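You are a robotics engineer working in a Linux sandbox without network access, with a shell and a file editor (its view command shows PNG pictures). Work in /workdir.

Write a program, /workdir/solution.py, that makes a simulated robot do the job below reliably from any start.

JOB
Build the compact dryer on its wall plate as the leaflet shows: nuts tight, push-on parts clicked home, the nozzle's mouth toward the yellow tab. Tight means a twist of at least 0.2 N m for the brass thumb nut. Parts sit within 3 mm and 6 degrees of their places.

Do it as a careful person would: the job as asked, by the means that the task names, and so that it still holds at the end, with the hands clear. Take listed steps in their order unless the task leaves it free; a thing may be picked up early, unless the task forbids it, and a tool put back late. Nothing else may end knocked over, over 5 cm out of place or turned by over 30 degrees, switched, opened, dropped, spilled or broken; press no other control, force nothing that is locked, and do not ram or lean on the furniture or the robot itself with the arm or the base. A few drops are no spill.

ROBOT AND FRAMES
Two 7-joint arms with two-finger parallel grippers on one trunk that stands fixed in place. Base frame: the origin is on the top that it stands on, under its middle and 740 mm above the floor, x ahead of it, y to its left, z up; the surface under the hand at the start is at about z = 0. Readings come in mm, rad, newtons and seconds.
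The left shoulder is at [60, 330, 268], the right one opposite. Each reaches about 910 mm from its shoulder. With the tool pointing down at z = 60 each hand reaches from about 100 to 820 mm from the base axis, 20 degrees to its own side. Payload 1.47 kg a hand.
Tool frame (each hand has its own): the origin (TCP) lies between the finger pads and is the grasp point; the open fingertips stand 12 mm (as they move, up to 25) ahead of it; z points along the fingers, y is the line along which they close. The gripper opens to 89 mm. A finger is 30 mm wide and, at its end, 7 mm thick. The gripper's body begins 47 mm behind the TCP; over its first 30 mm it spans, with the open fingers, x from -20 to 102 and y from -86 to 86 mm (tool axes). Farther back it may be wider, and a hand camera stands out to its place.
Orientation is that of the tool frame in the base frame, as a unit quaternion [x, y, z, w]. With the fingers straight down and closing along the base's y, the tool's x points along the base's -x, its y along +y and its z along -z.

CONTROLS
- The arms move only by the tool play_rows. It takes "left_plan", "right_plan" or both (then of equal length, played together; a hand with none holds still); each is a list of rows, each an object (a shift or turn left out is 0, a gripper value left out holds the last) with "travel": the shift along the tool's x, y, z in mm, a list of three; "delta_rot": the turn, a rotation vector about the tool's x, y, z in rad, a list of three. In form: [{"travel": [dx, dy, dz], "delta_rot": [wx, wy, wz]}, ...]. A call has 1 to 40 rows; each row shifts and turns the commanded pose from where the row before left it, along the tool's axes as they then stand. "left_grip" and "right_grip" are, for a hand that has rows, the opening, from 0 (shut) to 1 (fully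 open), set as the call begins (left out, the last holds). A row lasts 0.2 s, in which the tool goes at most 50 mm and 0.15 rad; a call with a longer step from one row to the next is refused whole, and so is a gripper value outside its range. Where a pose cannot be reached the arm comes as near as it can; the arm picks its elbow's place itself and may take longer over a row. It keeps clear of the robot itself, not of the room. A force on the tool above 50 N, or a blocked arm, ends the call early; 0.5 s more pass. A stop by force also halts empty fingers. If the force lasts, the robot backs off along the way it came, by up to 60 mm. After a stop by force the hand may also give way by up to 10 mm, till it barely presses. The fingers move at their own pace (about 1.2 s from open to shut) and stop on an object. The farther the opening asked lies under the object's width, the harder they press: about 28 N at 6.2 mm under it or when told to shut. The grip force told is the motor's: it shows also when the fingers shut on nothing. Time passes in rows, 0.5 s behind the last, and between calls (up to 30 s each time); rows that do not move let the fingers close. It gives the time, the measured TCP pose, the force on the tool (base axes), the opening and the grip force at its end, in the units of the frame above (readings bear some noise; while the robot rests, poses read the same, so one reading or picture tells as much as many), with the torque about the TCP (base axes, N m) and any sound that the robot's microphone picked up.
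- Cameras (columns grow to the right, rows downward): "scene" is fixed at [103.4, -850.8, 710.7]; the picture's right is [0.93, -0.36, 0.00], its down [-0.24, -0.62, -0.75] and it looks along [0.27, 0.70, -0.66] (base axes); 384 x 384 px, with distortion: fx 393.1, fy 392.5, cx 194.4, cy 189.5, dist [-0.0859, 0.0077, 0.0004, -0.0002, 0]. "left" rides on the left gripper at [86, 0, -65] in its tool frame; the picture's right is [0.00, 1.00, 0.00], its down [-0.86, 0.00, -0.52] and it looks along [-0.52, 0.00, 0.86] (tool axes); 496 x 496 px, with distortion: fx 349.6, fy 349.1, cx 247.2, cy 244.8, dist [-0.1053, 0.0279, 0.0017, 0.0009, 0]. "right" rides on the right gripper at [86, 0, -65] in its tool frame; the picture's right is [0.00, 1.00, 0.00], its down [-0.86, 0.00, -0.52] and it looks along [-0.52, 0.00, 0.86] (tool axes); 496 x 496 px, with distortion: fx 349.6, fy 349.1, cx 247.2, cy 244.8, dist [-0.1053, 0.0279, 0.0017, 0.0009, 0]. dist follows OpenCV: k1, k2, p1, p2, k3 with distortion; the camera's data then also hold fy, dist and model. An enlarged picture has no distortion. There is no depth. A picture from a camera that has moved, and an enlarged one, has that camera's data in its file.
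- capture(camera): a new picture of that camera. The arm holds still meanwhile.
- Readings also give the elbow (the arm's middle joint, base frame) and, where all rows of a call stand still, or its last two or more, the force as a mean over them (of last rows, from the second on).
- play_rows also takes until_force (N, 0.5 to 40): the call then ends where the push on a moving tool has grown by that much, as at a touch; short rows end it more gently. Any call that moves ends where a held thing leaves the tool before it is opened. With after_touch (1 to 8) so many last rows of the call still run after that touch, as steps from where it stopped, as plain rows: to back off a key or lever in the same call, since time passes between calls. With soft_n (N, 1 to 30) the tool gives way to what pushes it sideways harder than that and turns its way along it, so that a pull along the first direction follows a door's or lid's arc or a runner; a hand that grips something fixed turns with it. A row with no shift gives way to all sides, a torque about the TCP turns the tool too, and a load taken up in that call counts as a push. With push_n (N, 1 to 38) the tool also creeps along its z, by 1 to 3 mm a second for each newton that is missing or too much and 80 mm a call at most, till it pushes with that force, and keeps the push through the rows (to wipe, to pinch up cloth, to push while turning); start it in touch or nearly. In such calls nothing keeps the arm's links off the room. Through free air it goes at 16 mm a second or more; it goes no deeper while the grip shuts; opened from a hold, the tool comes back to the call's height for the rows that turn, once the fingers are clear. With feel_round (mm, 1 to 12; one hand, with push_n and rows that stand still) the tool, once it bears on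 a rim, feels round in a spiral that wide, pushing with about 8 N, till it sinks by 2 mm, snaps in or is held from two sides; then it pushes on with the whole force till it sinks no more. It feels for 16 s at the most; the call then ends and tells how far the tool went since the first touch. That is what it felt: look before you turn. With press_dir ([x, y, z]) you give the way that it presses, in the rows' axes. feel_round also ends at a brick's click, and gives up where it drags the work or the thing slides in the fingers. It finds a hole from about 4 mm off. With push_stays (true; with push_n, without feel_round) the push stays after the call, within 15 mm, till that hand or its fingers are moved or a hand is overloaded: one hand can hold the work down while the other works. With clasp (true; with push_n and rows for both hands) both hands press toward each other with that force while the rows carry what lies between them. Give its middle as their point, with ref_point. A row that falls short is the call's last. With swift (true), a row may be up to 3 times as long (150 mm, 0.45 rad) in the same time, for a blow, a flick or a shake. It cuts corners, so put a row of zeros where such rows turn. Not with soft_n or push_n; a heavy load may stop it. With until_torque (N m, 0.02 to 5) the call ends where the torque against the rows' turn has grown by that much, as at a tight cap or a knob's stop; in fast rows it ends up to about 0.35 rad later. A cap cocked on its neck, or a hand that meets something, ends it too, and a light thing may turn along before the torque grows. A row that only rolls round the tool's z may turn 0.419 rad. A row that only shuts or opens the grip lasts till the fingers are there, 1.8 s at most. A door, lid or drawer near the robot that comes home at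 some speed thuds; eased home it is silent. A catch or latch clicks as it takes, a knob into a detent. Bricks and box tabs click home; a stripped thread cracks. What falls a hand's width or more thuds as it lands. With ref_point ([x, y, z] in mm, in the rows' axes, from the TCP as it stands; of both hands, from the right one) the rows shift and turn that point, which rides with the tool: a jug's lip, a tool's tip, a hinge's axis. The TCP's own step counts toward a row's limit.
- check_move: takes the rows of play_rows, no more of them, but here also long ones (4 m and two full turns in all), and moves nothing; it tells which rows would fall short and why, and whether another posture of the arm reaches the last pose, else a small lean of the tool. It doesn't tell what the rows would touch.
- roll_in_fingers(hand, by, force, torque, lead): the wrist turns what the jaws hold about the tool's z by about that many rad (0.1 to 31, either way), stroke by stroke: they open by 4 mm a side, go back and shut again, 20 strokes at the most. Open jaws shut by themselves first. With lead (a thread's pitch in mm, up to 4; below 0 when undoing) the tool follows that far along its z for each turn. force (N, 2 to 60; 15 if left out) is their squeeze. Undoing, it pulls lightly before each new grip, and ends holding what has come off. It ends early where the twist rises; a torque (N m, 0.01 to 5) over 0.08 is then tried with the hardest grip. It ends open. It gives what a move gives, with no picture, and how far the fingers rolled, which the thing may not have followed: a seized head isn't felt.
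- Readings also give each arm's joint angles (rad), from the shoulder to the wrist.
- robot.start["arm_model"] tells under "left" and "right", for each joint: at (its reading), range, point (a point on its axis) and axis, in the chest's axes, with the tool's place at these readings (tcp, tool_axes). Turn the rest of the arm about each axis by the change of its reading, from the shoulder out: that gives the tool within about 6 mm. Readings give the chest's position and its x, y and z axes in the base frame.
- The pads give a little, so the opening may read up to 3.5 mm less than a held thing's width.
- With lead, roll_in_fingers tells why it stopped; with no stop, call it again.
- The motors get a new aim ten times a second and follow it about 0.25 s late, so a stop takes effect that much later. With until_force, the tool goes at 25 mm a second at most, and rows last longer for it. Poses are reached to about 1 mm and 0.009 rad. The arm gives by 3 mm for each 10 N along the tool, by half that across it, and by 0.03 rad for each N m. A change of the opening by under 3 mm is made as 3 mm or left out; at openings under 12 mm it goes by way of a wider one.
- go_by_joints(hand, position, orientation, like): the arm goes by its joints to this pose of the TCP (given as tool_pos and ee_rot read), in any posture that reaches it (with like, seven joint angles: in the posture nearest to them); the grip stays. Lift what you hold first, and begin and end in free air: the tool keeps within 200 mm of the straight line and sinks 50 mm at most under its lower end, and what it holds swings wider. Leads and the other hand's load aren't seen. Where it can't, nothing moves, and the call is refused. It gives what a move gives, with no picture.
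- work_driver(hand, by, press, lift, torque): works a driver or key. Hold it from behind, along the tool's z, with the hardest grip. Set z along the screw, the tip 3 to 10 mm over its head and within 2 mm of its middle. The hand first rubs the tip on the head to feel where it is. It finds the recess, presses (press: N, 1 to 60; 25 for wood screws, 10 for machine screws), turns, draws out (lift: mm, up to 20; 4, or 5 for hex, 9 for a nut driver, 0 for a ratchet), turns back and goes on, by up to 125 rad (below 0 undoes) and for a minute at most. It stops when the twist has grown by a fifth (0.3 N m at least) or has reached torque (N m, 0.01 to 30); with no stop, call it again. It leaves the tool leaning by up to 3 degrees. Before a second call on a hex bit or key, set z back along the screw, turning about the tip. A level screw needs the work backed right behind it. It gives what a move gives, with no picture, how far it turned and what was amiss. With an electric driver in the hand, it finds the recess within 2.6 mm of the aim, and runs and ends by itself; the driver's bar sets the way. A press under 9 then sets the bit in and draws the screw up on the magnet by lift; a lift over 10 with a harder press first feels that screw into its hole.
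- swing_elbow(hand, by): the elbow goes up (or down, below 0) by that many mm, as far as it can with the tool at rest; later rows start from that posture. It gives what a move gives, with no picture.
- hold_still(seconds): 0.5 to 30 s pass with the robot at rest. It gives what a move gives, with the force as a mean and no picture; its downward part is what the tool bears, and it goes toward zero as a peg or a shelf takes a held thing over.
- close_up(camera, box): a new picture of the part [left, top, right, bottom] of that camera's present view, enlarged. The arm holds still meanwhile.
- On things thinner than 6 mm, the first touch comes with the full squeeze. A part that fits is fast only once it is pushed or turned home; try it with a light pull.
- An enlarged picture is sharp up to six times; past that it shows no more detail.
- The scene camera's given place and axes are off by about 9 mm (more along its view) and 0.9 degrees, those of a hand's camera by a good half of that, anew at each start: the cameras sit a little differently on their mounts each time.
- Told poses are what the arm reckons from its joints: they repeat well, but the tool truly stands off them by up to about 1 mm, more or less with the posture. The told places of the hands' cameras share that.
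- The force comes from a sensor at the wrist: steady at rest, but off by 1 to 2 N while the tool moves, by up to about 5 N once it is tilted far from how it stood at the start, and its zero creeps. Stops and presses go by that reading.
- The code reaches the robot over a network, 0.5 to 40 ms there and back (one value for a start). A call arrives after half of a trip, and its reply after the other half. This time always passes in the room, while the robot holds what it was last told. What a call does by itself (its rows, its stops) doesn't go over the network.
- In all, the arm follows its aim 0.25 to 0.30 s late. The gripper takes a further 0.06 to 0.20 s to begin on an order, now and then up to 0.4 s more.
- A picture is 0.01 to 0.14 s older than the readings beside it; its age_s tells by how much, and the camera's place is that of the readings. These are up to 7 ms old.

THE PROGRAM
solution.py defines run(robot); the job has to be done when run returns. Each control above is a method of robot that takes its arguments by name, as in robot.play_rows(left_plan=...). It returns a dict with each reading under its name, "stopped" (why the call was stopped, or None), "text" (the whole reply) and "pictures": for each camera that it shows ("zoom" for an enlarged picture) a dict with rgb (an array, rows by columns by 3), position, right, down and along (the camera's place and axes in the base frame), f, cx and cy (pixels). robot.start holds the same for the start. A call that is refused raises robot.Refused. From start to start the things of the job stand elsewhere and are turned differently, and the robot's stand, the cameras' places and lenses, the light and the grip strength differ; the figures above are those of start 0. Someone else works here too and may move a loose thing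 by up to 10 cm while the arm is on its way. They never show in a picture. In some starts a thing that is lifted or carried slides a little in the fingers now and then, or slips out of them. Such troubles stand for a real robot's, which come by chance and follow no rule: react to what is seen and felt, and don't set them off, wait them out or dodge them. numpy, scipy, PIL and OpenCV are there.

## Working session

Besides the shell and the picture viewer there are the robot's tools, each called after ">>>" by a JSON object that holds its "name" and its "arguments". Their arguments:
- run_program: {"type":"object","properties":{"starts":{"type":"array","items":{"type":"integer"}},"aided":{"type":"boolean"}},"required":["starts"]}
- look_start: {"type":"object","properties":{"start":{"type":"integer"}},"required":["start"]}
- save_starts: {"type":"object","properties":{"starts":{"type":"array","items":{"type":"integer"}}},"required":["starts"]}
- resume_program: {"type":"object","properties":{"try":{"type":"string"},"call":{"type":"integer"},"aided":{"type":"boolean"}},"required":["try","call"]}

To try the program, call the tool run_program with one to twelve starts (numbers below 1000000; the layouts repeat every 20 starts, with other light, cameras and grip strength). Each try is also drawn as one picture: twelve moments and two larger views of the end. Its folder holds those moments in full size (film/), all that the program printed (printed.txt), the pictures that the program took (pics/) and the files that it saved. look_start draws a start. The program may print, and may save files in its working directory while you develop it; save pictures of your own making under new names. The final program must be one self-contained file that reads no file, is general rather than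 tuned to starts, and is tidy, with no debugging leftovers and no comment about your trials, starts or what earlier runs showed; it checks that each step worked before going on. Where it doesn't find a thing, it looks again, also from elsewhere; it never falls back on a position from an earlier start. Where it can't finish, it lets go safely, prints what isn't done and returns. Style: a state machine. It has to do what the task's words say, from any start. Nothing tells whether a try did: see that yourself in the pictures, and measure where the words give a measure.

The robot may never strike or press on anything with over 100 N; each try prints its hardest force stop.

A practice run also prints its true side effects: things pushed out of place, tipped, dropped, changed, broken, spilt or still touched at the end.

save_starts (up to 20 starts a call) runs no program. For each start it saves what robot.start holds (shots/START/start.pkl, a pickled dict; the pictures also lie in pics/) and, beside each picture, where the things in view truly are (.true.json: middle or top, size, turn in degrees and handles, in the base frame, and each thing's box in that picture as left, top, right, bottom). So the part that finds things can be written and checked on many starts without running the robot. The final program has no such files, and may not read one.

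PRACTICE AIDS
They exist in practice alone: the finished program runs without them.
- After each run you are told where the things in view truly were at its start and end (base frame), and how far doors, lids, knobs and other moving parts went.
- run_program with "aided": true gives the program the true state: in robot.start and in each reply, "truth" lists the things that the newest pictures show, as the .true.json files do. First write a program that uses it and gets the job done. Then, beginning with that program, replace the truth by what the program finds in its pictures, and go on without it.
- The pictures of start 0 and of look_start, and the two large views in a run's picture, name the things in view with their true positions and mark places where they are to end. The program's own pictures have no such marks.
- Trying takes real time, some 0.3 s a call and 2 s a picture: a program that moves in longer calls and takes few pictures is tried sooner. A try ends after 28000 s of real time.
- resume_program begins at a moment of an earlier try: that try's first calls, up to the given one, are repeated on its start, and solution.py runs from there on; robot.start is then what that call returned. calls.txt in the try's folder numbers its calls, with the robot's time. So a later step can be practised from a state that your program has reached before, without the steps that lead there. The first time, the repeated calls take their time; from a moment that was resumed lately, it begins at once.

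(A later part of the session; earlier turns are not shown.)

>>> {"name": "resume_program", "arguments": {"try": "048_start169", "call": 482}}

```text
start 169: the program crashed; ended at 1627 s after 276 calls; force stops 1, the hardest at 64 N; side effects: none; picture: runs/055_start169/film.png
truly, at the start (base frame, mm): white capacitor middle [508.0, -122.0, 26.0], turned -151.0 degrees; fan motor middle [235.0, -287.0, 27.0], turned -97.0 degrees; black fan housing middle [570.0, -461.0, 30.0], turned -92.0 degrees; blue timer middle [378.0, -302.0, 14.0], turned 132.0 degrees; green terminal block middle [194.0, -358.0, 8.0], turned 15.0 degrees; orange fan middle [400.0, -456.0, 11.0], turned -9.0 degrees; brass thumb nut middle [430.0, -360.0, 10.0], turned -101.0 degrees; brass thumb nut middle [165.0, -147.0, 10.0], turned 98.0 degrees; yellow air filter middle [291.0, -418.0, 9.0], turned 100.0 degrees; brown heater middle [480.0, 83.0, 20.0], turned -155.0 degrees; white dryer cover middle [482.0, 283.0, 56.0], turned 40.0 degrees; teal button cap middle [308.0, 114.0, 10.0], turned 129.0 degrees; dryer wall plate middle [357.0, -110.0, 41.0], turned -90.0 degrees; dryer leaflet middle [639.0, -160.0, 133.0], turned -90.0 degrees
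truly, at the end (base frame, mm): white capacitor middle [354.0, -176.0, 30.0], turned -165.0 degrees; black fan housing middle [391.0, -88.0, 54.0], turned -90.0 degrees; blue timer middle [414.0, -178.0, 26.0], turned 90.0 degrees; green terminal block middle [306.0, -170.0, 18.0], turned -90.0 degrees; red fuse carrier middle [316.0, -48.0, 20.0], turned -90.0 degrees; orange fan middle [402.0, -87.0, 53.0], turned 60.0 degrees; brass thumb nut middle [402.0, -34.0, 80.0], turned 15.0 degrees; brass thumb nut middle [402.0, -142.0, 80.0], turned 135.0 degrees; yellow air filter middle [291.0, -418.0, 9.0], turned 100.0 degrees; brown heater middle [318.0, -110.0, 44.0], turned -66.0 degrees; white dryer cover middle [550.0, 262.0, 56.0], turned 42.0 degrees; air nozzle middle [142.0, 164.0, 21.0], turned -36.0 degrees; teal button cap middle [308.0, 114.0, 10.0], turned 129.0 degrees; white valve head middle [415.0, 590.0, 26.0], turned -90.0 degrees; dryer wall plate middle [358.0, -110.0, 41.0], turned -90.0 degrees; blue valve knob middle [330.0, 595.0, 8.0], turned -90.0 degrees
Setback with the heater: the left arm did not get there: stopped in row 23 (left hand): the force on the tool passed its limit at 64 N (the readings are from after the stop); the commanded pose is now the measured one.
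held up at [556.9 231.9 114.5] -> looks again for ['heater', 'cover']
Setback with the heater: the heater is not home.
Setback with the heater: the right arm did not get there: stopped in row 6 (right hand): the held thing left the tool; the commanded pose is now the measured one.
Setback with the heater: the heater was not found.
Traceback (most recent call last):
  File "solution.py", line 2384, in run
    job.run()
    ~~~~~~~^^
  File "solution.py", line 1940, in run
    state = state()
  File "solution.py", line 2017, in survey
    self.forget_bumped_parts()
    ~~~~~~~~~~~~~~~~~~~~~~~~^^
  File "solution.py", line 2490, in _told
    if self.arm.robot.n > 482 + 230: raise RuntimeError("long enough")
                                     ^^^^^^^^^^^^^^^^^^^^^^^^^^^^^^^^^
RuntimeError: long enough
```

```bash
cd /workdir; cp dev/sol_050_final.py solution.py; n=$(grep -n "STATE align heater" runs/055_start169/log.txt | head -1 | cut -d: -f1); tail -n +$n runs/055_start169/log.txt | grep -v "miss\|check_move\|  ov" | cut -c1-200 | head -120
```

```text
STATE align heater
hold firm 0.83 [-0.3   0.44  0.01] [-0.16 -0.2  -0.16]
hold loose 0.83 [-0.27  0.54 -0.01] [-0.27 -0.19 -0.06]
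base 0.61 [1.4  0.19 0.64] -0.24 [ 366.3  -110.15    0.64]
  #619 t1381.4 play l plan=1 [319.4, -109.7, 102.0] F [-0.1, 0.2, -1.1] w 39.9 e533 stops so far: 1, the hardest at 64 N
hold firm 0.78 [-0.35  0.38  0.  ] [-0.03 -0.01 -0.04]
hold loose 0.78 [-0.35  0.4  -0.  ] [-0.05 -0.01 -0.03]
base 0.63 [-0.49 -0.12  0.6 ] -0.17 [ 365.8  -110.27    0.6 ]
  #622 t1384.5 play l plan=1 [319.3, -109.6, 101.7] F [-0.1, 0.2, -1.0] w 39.9 e533 stops so far: 1, the hardest at 64 N
STATE insert heater
  #623 t1386.2 play l plan=11 until_force=4 [318.8, -109.7, 93.6] F [-0.2, 0.4, -0.4] w 39.9 e531 stops so far: 1, the hardest at 64 N | stopped in row 6 (left hand): FORCE
touch 0 9.96 [-0.2  0.4 -0.4] [-0.29  0.09]
  #624 t1389.6 play l plan=14 push_n=6 [318.9, -110.1, 93.4] F [-2.5, 2.1, 5.4] w 39.9 e530 stops so far: 1, the hardest at 64 N
  #625 t1390.8 play l plan=7 until_force=4 [318.8, -110.1, 92.8] F [-0.4, 0.6, -0.9] w 39.9 e530 stops so far: 1, the hardest at 64 N | stopped in row 3 (left hand): FORCE
touch 0.8 9.16 [-0.4  0.6 -0.9] [-0.29 -0.31]
  #626 t1395.0 play l plan=18 push_n=6 [319.6, -110.0, 84.5] F [-1.5, 1.7, 4.6] w 39.9 e528 stops so far: 1, the hardest at 64 N
  #627 t1396.0 play l plan=2 until_force=4 [319.8, -109.9, 84.6] F [-0.9, 1.1, 0.4] w 39.9 e528 stops so far: 1, the hardest at 64 N | stopped in row 2 (left hand): FORCE
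touch 1.6 0.96 [-0.9  1.1  0.4] [ 0.71 -0.11]
STATE push heater
  #628 t1398.0 play l plan=7 until_force=18 [320.2, -110.9, 83.6] F [-2.7, 5.2, 15.8] w 39.9 e527 stops so far: 1, the hardest at 64 N
pushed -0.04 [-2.7  5.2 15.8]
STATE release heater
  #629 t1400.2 play l plan=2 grip=0.54 [320.0, -110.7, 84.4] F [0.3, 0.6, -0.7] w 47.9 e527 stops so far: 1, the hardest at 64 N
  #630 t1401.2 play l plan=2 [320.1, -110.1, 129.4] F [0.2, 0.5, -0.6] w 47.9 e538 stops so far: 1, the hardest at 64 N
STATE press heater
  #631 t1402.0 play l plan=1 [318.9, -110.8, 127.4] F [0.2, 0.5, -0.6] w 47.9 e537 stops so far: 1, the hardest at 64 N
  #632 t1403.8 play l plan=2 grip=0.0 [319.0, -110.9, 127.4] F [0.2, 0.3, -0.5] w 0.0 e537 stops so far: 1, the hardest at 64 N
  #633 t1404.5 play l plan=1 [318.5, -110.3, 113.1] F [-0.1, 0.6, -0.3] w 0.0 e534 stops so far: 1, the hardest at 64 N
  #634 t1408.5 play l plan=17 until_force=33 [319.1, -113.0, 99.0] F [-1.8, 2.0, 14.1] w 0.0 e531 stops so far: 1, the hardest at 64 N
press 33 -8.49
  #635 t1409.2 play l plan=1 [318.5, -109.7, 113.0] F [0.1, 0.3, -0.4] w 0.0 e535 stops so far: 1, the hardest at 64 N
  #636 t1413.2 play l plan=17 until_force=40 [319.2, -113.2, 98.7] F [-1.3, 1.6, 13.9] w 0.0 e531 stops so far: 1, the hardest at 64 N
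press 40 -8.79
  #637 t1414.2 play l plan=2 [317.6, -110.1, 137.9] F [0.2, 0.3, -0.4] w 0.0 e540 stops so far: 1, the hardest at 64 N
STATE verify heater
  #638 t1416.4 play l plan=2 grip=1.0 [317.6, -110.0, 137.8] F [0.2, 0.6, -0.5] w 88.8 e540 stops so far: 1, the hardest at 64 N
base 0.61 [0.3  0.03 0.29] -0.11 [ 366.1  -110.24    0.29]
verify 0.81 [-0.79  0.34  0.61] [-0.15 -0.03  0.01] loose 0.82 [-1.    0.35  0.53] [-0.15  0.08  0.07] False
SETBACK the heater is not home wall 324 cpu 168
STATE recover heater
STATE back_off heater
  #641 t1419.3 play l plan=3 [318.6, -110.4, 203.3] F [0.3, 0.1, 0.0] w 88.8 e549 stops so far: 1, the hardest at 64 N
STATE survey heater
STATE choose heater
  #643 t1422.8 play l plan=12 [508.1, 148.3, 281.6] F [0.2, 0.6, -0.1] w 88.8 e560 stops so far: 1, the hardest at 64 N
  #644 t1425.8 play l plan=12 [499.3, 451.8, 359.0] F [0.1, 0.2, -0.3] w 88.8 e564 stops so far: 1, the hardest at 64 N
  #645 t1428.5 play l plan=11 [336.9, 658.9, 431.1] F [0.4, 0.2, -0.3] w 88.8 e563 J[-0.  -0.2 -0.8  1.6 -0.1  1.7  0.1] stops so far: 1, the hardest at 64 N
  #647 t1432.7 play r plan=14 [442.2, -361.9, 290.0] F [0.1, 1.3, -0.1] w 55.4 e562 stops so far: 1, the hardest at 64 N
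  #648 t1436.9 play r plan=14 [317.8, -110.1, 150.0] F [0.5, 1.2, 0.0] w 55.4 e557 stops so far: 1, the hardest at 64 N
transfer heater right True 40 66 pick [ 40.49 339.11  84.07 -25.6    0.01   0.01] put [ 40.33 339.38  83.46 -40.45   0.01   0.  ] [ 318.14 -110.16    4.7 ]
STATE inspect heater
inspect 0.65 0.32
shows heater 1.33 0.94 0.95 [ 317.36 -109.92   44.92] 1.0
STATE grasp heater
  #650 t1438.5 play r plan=1 grip=0.74 [316.6, -109.4, 125.6] F [0.5, 1.2, 0.1] w 65.7 e560 stops so far: 1, the hardest at 64 N
  #651 t1441.2 play r plan=11 until_force=6 [317.1, -109.4, 84.8] F [0.2, 1.2, 0.1] w 65.7 e564 stops so far: 1, the hardest at 64 N
shows heater 1.34 0.95 0.97 [ 317.25 -109.95   44.91] 1.0
grasp off 0.95 [0.32 0.69 0.13]
  #653 t1443.0 play r plan=2 grip=0.31 [316.9, -109.5, 84.7] F [0.1, 1.1, 0.2] w 38.9 e564 stops so far: 1, the hardest at 64 N
STATE try_pull heater
  #654 t1445.0 play r plan=7 until_force=5 [316.8, -109.0, 90.4] F [0.4, 1.0, -0.4] w 38.9 e564 stops so far: 1, the hardest at 64 N
STATE carry heater
  #656 t1446.5 play r plan=6 [317.9, -110.5, 140.6] F [0.4, 1.3, 0.2] w 27.7 e556 stops so far: 1, the hardest at 64 N | stopped in row 6 (right hand): the held thing left the tool; the commanded pose
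SETBACK the right arm did not get there: stopped in row 6 (right hand): the held thing left the tool; the commanded pose is now the measured one wall 340 cpu 169
STATE recover heater
  #657 t1447.5 play r plan=2 grip=0.31 [317.9, -110.5, 140.6] F [0.3, 1.1, 0.2] w 27.7 e556 stops so far: 1, the hardest at 64 N
STATE back_off heater
  #658 t1448.8 play r plan=2 grip=0.54 [317.9, -110.5, 140.5] F [0.4, 1.1, 0.2] w 47.5 e556 stops so far: 1, the hardest at 64 N
  #660 t1450.0 play r plan=3 [317.6, -110.7, 205.9] F [0.5, 1.4, 0.1] w 47.5 e547 stops so far: 1, the hardest at 64 N
STATE survey heater
  #662 t1452.0 play r plan=7 [384.8, -85.2, 416.1] F [0.7, 1.3, -0.1] w 47.5 e550 stops so far: 1, the hardest at 64 N
  #663 t1454.0 play r plan=2 grip=1.0 [384.6, -85.4, 416.4] F [0.6, 1.2, 0.0] w 88.4 e550 stops so far: 1, the hardest at 64 N
  #666 t1455.8 play r plan=5 [334.4, -133.5, 337.4] F [0.9, 0.9, -0.2] w 88.4 e478 stops so far: 1, the hardest at 64 N
  #669 t1458.1 play r plan=8 [340.2, -83.4, 333.4] F [0.5, 1.2, -0.1] w 88.4 e540 stops so far: 1, the hardest at 64 N
  #670 t1460.0 play r plan=7 [339.2, -36.0, 329.5] F [0.3, 1.3, -0.1] w 88.4 e563 stops so far: 1, the hardest at 64 N
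  #673 t1463.3 play r plan=13 [382.8, -102.4, 329.7] F [0.6, 1.2, 0.3] w 88.4 e562 stops so far: 1, the hardest at 64 N
  #674 t1466.6 play r plan=13 [412.6, -174.7, 329.7] F [0.8, 1.5, 0.2] w 88.4 e560 stops so far: 1, the hardest at 64 N
base 0.72 [-1.02 -0.2  -0.4 ] -0.38 [ 365.08 -110.44   -0.4 ]
HUNT 44 heater [ 366.31 -110.33   25.  ] 125 3 TRUE []
hunted heater 0.76 [ 310.64 -121.09   46.79] [0.16 0.32 0.93] False
  #677 t1487.3 play r plan=9 [345.1, -153.2, 278.2] F [0.6, 1.3, 0.4] w 88.4 e518 stops so far: 1, the hardest at 64 N
  #678 t1489.7 play r plan=9 [279.6, -146.1, 226.5] F [0.8, 1.2, 0.3] w 88.4 e419 stops so far: 1, the hardest at 64 N
  #681 t1492.0 play r plan=8 [311.5, -142.6, 227.6] F [0.7, 1.7, 0.4] w 88.4 e509 stops so far: 1, the hardest at 64 N
  #682 t1494.0 play r plan=7 [340.5, -141.5, 227.9] F [0.4, 1.6, 0.4] w 88.4 e547 stops so far: 1, the hardest at 64 N
  #685 t1497.2 play r plan=12 [319.0, -113.8, 228.2] F [0.7, 1.6, 0.2] w 88.4 e551 stops so far: 1, the hardest at 64 N
  #686 t1500.2 play r plan=12 [295.6, -87.8, 228.3] F [0.2, 1.8, 0.6] w 88.4 e551 stops so far: 1, the hardest at 64 N
HUNT 48 heater [ 310.64 -121.09   46.79] 20 3 TRUE []
hunted heater 0.57 [ 311.23 -104.02   58.69] [-0.07  0.03  1.  ] False
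  #689 t1530.5 play r plan=14 [423.6, -302.0, 325.2] F [0.4, 1.1, 0.3] w 88.4 e547 stops so far: 1, the hardest at 64 N
  #690 t1533.7 play r plan=13 [383.7, -548.9, 416.6] F [0.3, 1.2, 0.8] w 88.4 e550 stops so far: 1, the hardest at 64 N
  #693 t1537.0 play r plan=12 [408.2, -152.2, 416.7] F [0.5, 1.3, 0.3] w 88.4 e551 stops so far: 1, the hardest at 64 N
  #696 t1539.6 play r plan=9 [461.5, -411.5, 422.4] F [0.6, 1.9, 0.1] w 88.4 e563 stops so far: 1, the hardest at 64 N
  #697 t1542.0 play r plan=9 [336.1, -659.1, 429.6] F [0.2, 1.7, 0.5] w 88.4 e564 stops so far: 1, the hardest at 64 N
  #699 t1545.4 play l plan=10 [466.6, 387.9, 423.4] F [0.2, 0.2, -0.5] w 88.8 e561 stops so far: 1, the hardest at 64 N
  #700 t1547.9 play l plan=10 [383.5, 111.3, 417.2] F [0.1, 0.2, -0.3] w 88.8 e552 stops so far: 1, the hardest at 64 N
  #703 t1551.9 play l plan=12 [409.0, 506.6, 416.7] F [0.1, 0.3, -0.2] w 88.8 e541 stops so far: 1, the hardest at 64 N
  #706 t1555.8 play l plan=11 [438.5, 180.3, 416.2] F [0.1, 0.2, -0.1] w 88.8 e556 stops so far: 1, the hardest at 64 N
  #707 t1558.6 play l plan=11 [202.9, -69.3, 415.6] F [0.1, 0.1, -0.2] w 88.8 e559 stops so far: 1, the hardest at 64 N
  #710 t1561.3 play l plan=10 [434.0, 53.8, 415.8] F [0.1, 0.5, -0.2] w 88.8 e565 stops so far: 1, the hardest at 64 N
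  #711 t1564.1 play l plan=10 [565.6, 306.1, 416.0] F [0.2, 0.5, -0.1] w 88.8 e565 stops so far: 1, the hardest at 64 N
  #714 t1567.2 play l plan=8 [489.6, 516.3, 422.8] F [0.0, 0.4, -0.3] w 88.8 e564 stops so far: 1, the hardest at 64 N
  #715 t1569.4 play l plan=8 [336.8, 658.2, 430.2] F [-0.2, 0.1, -0.2] w 88.8 e563 J[-0.  -0.2 -0.8  1.6 -0.1  1.7  0.1] stops so far: 1, the hardest at 64 N
  #717 t1572.4 play r plan=8 [486.8, -527.1, 422.7] F [0.4, 1.2, 0.4] w 88.4 e565 stops so far: 1, the hardest at 64 N
  #718 t1574.4 play r plan=7 [564.5, -354.1, 415.2] F [0.6, 1.3, 0.7] w 88.4 e565 stops so far: 1, the hardest at 64 N
  #721 t1576.7 play r plan=8 [589.4, -159.3, 415.7] F [0.6, 1.3, 0.4] w 88.4 e556 stops so far: 1, the hardest at 64 N
  #722 t1578.7 play r plan=7 [546.1, 21.1, 415.7] F [0.4, 1.4, 0.5] w 88.4 e538 stops so far: 1, the hardest at 64 N
  #725 t1582.5 play r plan=11 [597.6, -278.7, 420.5] F [0.3, 1.5, 0.2] w 88.4 e553 stops so far: 1, the hardest at 64 N
  #726 t1585.2 play r plan=10 [508.8, -513.2, 426.0] F [0.2, 1.4, 0.2] w 88.4 e561 stops so far: 1, the hardest at 64 N
  #727 t1587.8 play r plan=10 [337.0, -659.5, 429.7] F [0.1, 1.3, -0.1] w 88.4 e565 stops so far: 1, the hardest at 64 N
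  #729 t1590.1 play l plan=5 [276.5, 599.8, 416.2] F [0.0, 0.4, -0.3] w 88.8 e509 stops so far: 1, the hardest at 64 N
  #732 t1592.0 play l plan=5 [336.1, 659.6, 430.7] F [-0.2, 0.3, 0.0] w 88.8 e563 J[-0.  -0.2 -0.8  1.6 -0.1  1.7  0.1] stops so far: 1, the hardest at 64 N
  #734 t1594.0 play r plan=6 [237.6, -627.3, 416.5] F [0.3, 1.0, 0.4] w 88.4 e529 stops so far: 1, the hardest at 64 N
  #737 t1596.8 play r plan=6 [335.4, -659.9, 430.0] F [0.3, 1.4, 0.5] w 88.4 e564 stops so far: 1, the hardest at 64 N
  #739 t1599.6 play l plan=10 [548.3, 615.0, 415.7] F [0.4, 0.1, -0.2] w 88.8 e552 stops so far: 1, the hardest at 64 N
  #742 t1602.5 play l plan=10 [336.6, 658.9, 429.3] F [0.3, 0.1, -0.3] w 88.8 e563 J[ 0.  -0.2 -0.8  1.6 -0.1  1.7  0.1] stops so far: 1, the hardest at 64 N
  #744 t1605.0 play r plan=9 [522.0, -655.7, 416.2] F [0.6, 1.4, 0.5] w 88.4 e553 stops so far: 1, the hardest at 64 N
  #747 t1607.6 play r plan=9 [335.8, -658.8, 429.3] F [0.3, 1.6, 0.7] w 88.4 e565 stops so far: 1, the hardest at 64 N
  #749 t1610.8 play l plan=13 [411.8, 341.7, 422.3] F [0.0, 0.1, -0.3] w 88.8 e547 stops so far: 1, the hardest at 64 N
  #750 t1613.8 play l plan=12 [266.8, 142.2, 416.3] F [0.2, 0.0, -0.1] w 88.8 e502 stops so far: 1, the hardest at 64 N
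  #753 t1617.2 play l plan=13 [416.4, 365.6, 424.0] F [-0.2, 0.3, -0.2] w 88.8 e549 stops so far: 1, the hardest at 64 N
```

```bash
cd /workdir; cmp solution.py runs/050_start181/solution.py && echo "identical to the tested file"; python3 -m pyflakes solution.py; grep -nE "DEV|open\(|pickle|truth|trial|RESUME" solution.py | head; for s in 169 173 189 193 196 190 198 183 185 187 192 181; do cat runs/050_start$s/printed.txt; done | sed -E 's/.*(held thing left the tool).*/drop/; s/.*(has moved|not where it was).*/not where last seen/; s/^Setback with [^:]*: //' | sort | uniq -c
```

```text
identical to the tested file
     12 The dryer is built.
      8 drop
      1 it can't be seen how the fuse carrier sits in the fingers.
      1 it can't be seen how the timer sits in the fingers.
      6 not where last seen
      1 the air filter is not home.
      1 the fingers met something on their way down.
      1 the right arm fell short.
python3.13: No module named pyflakes
```

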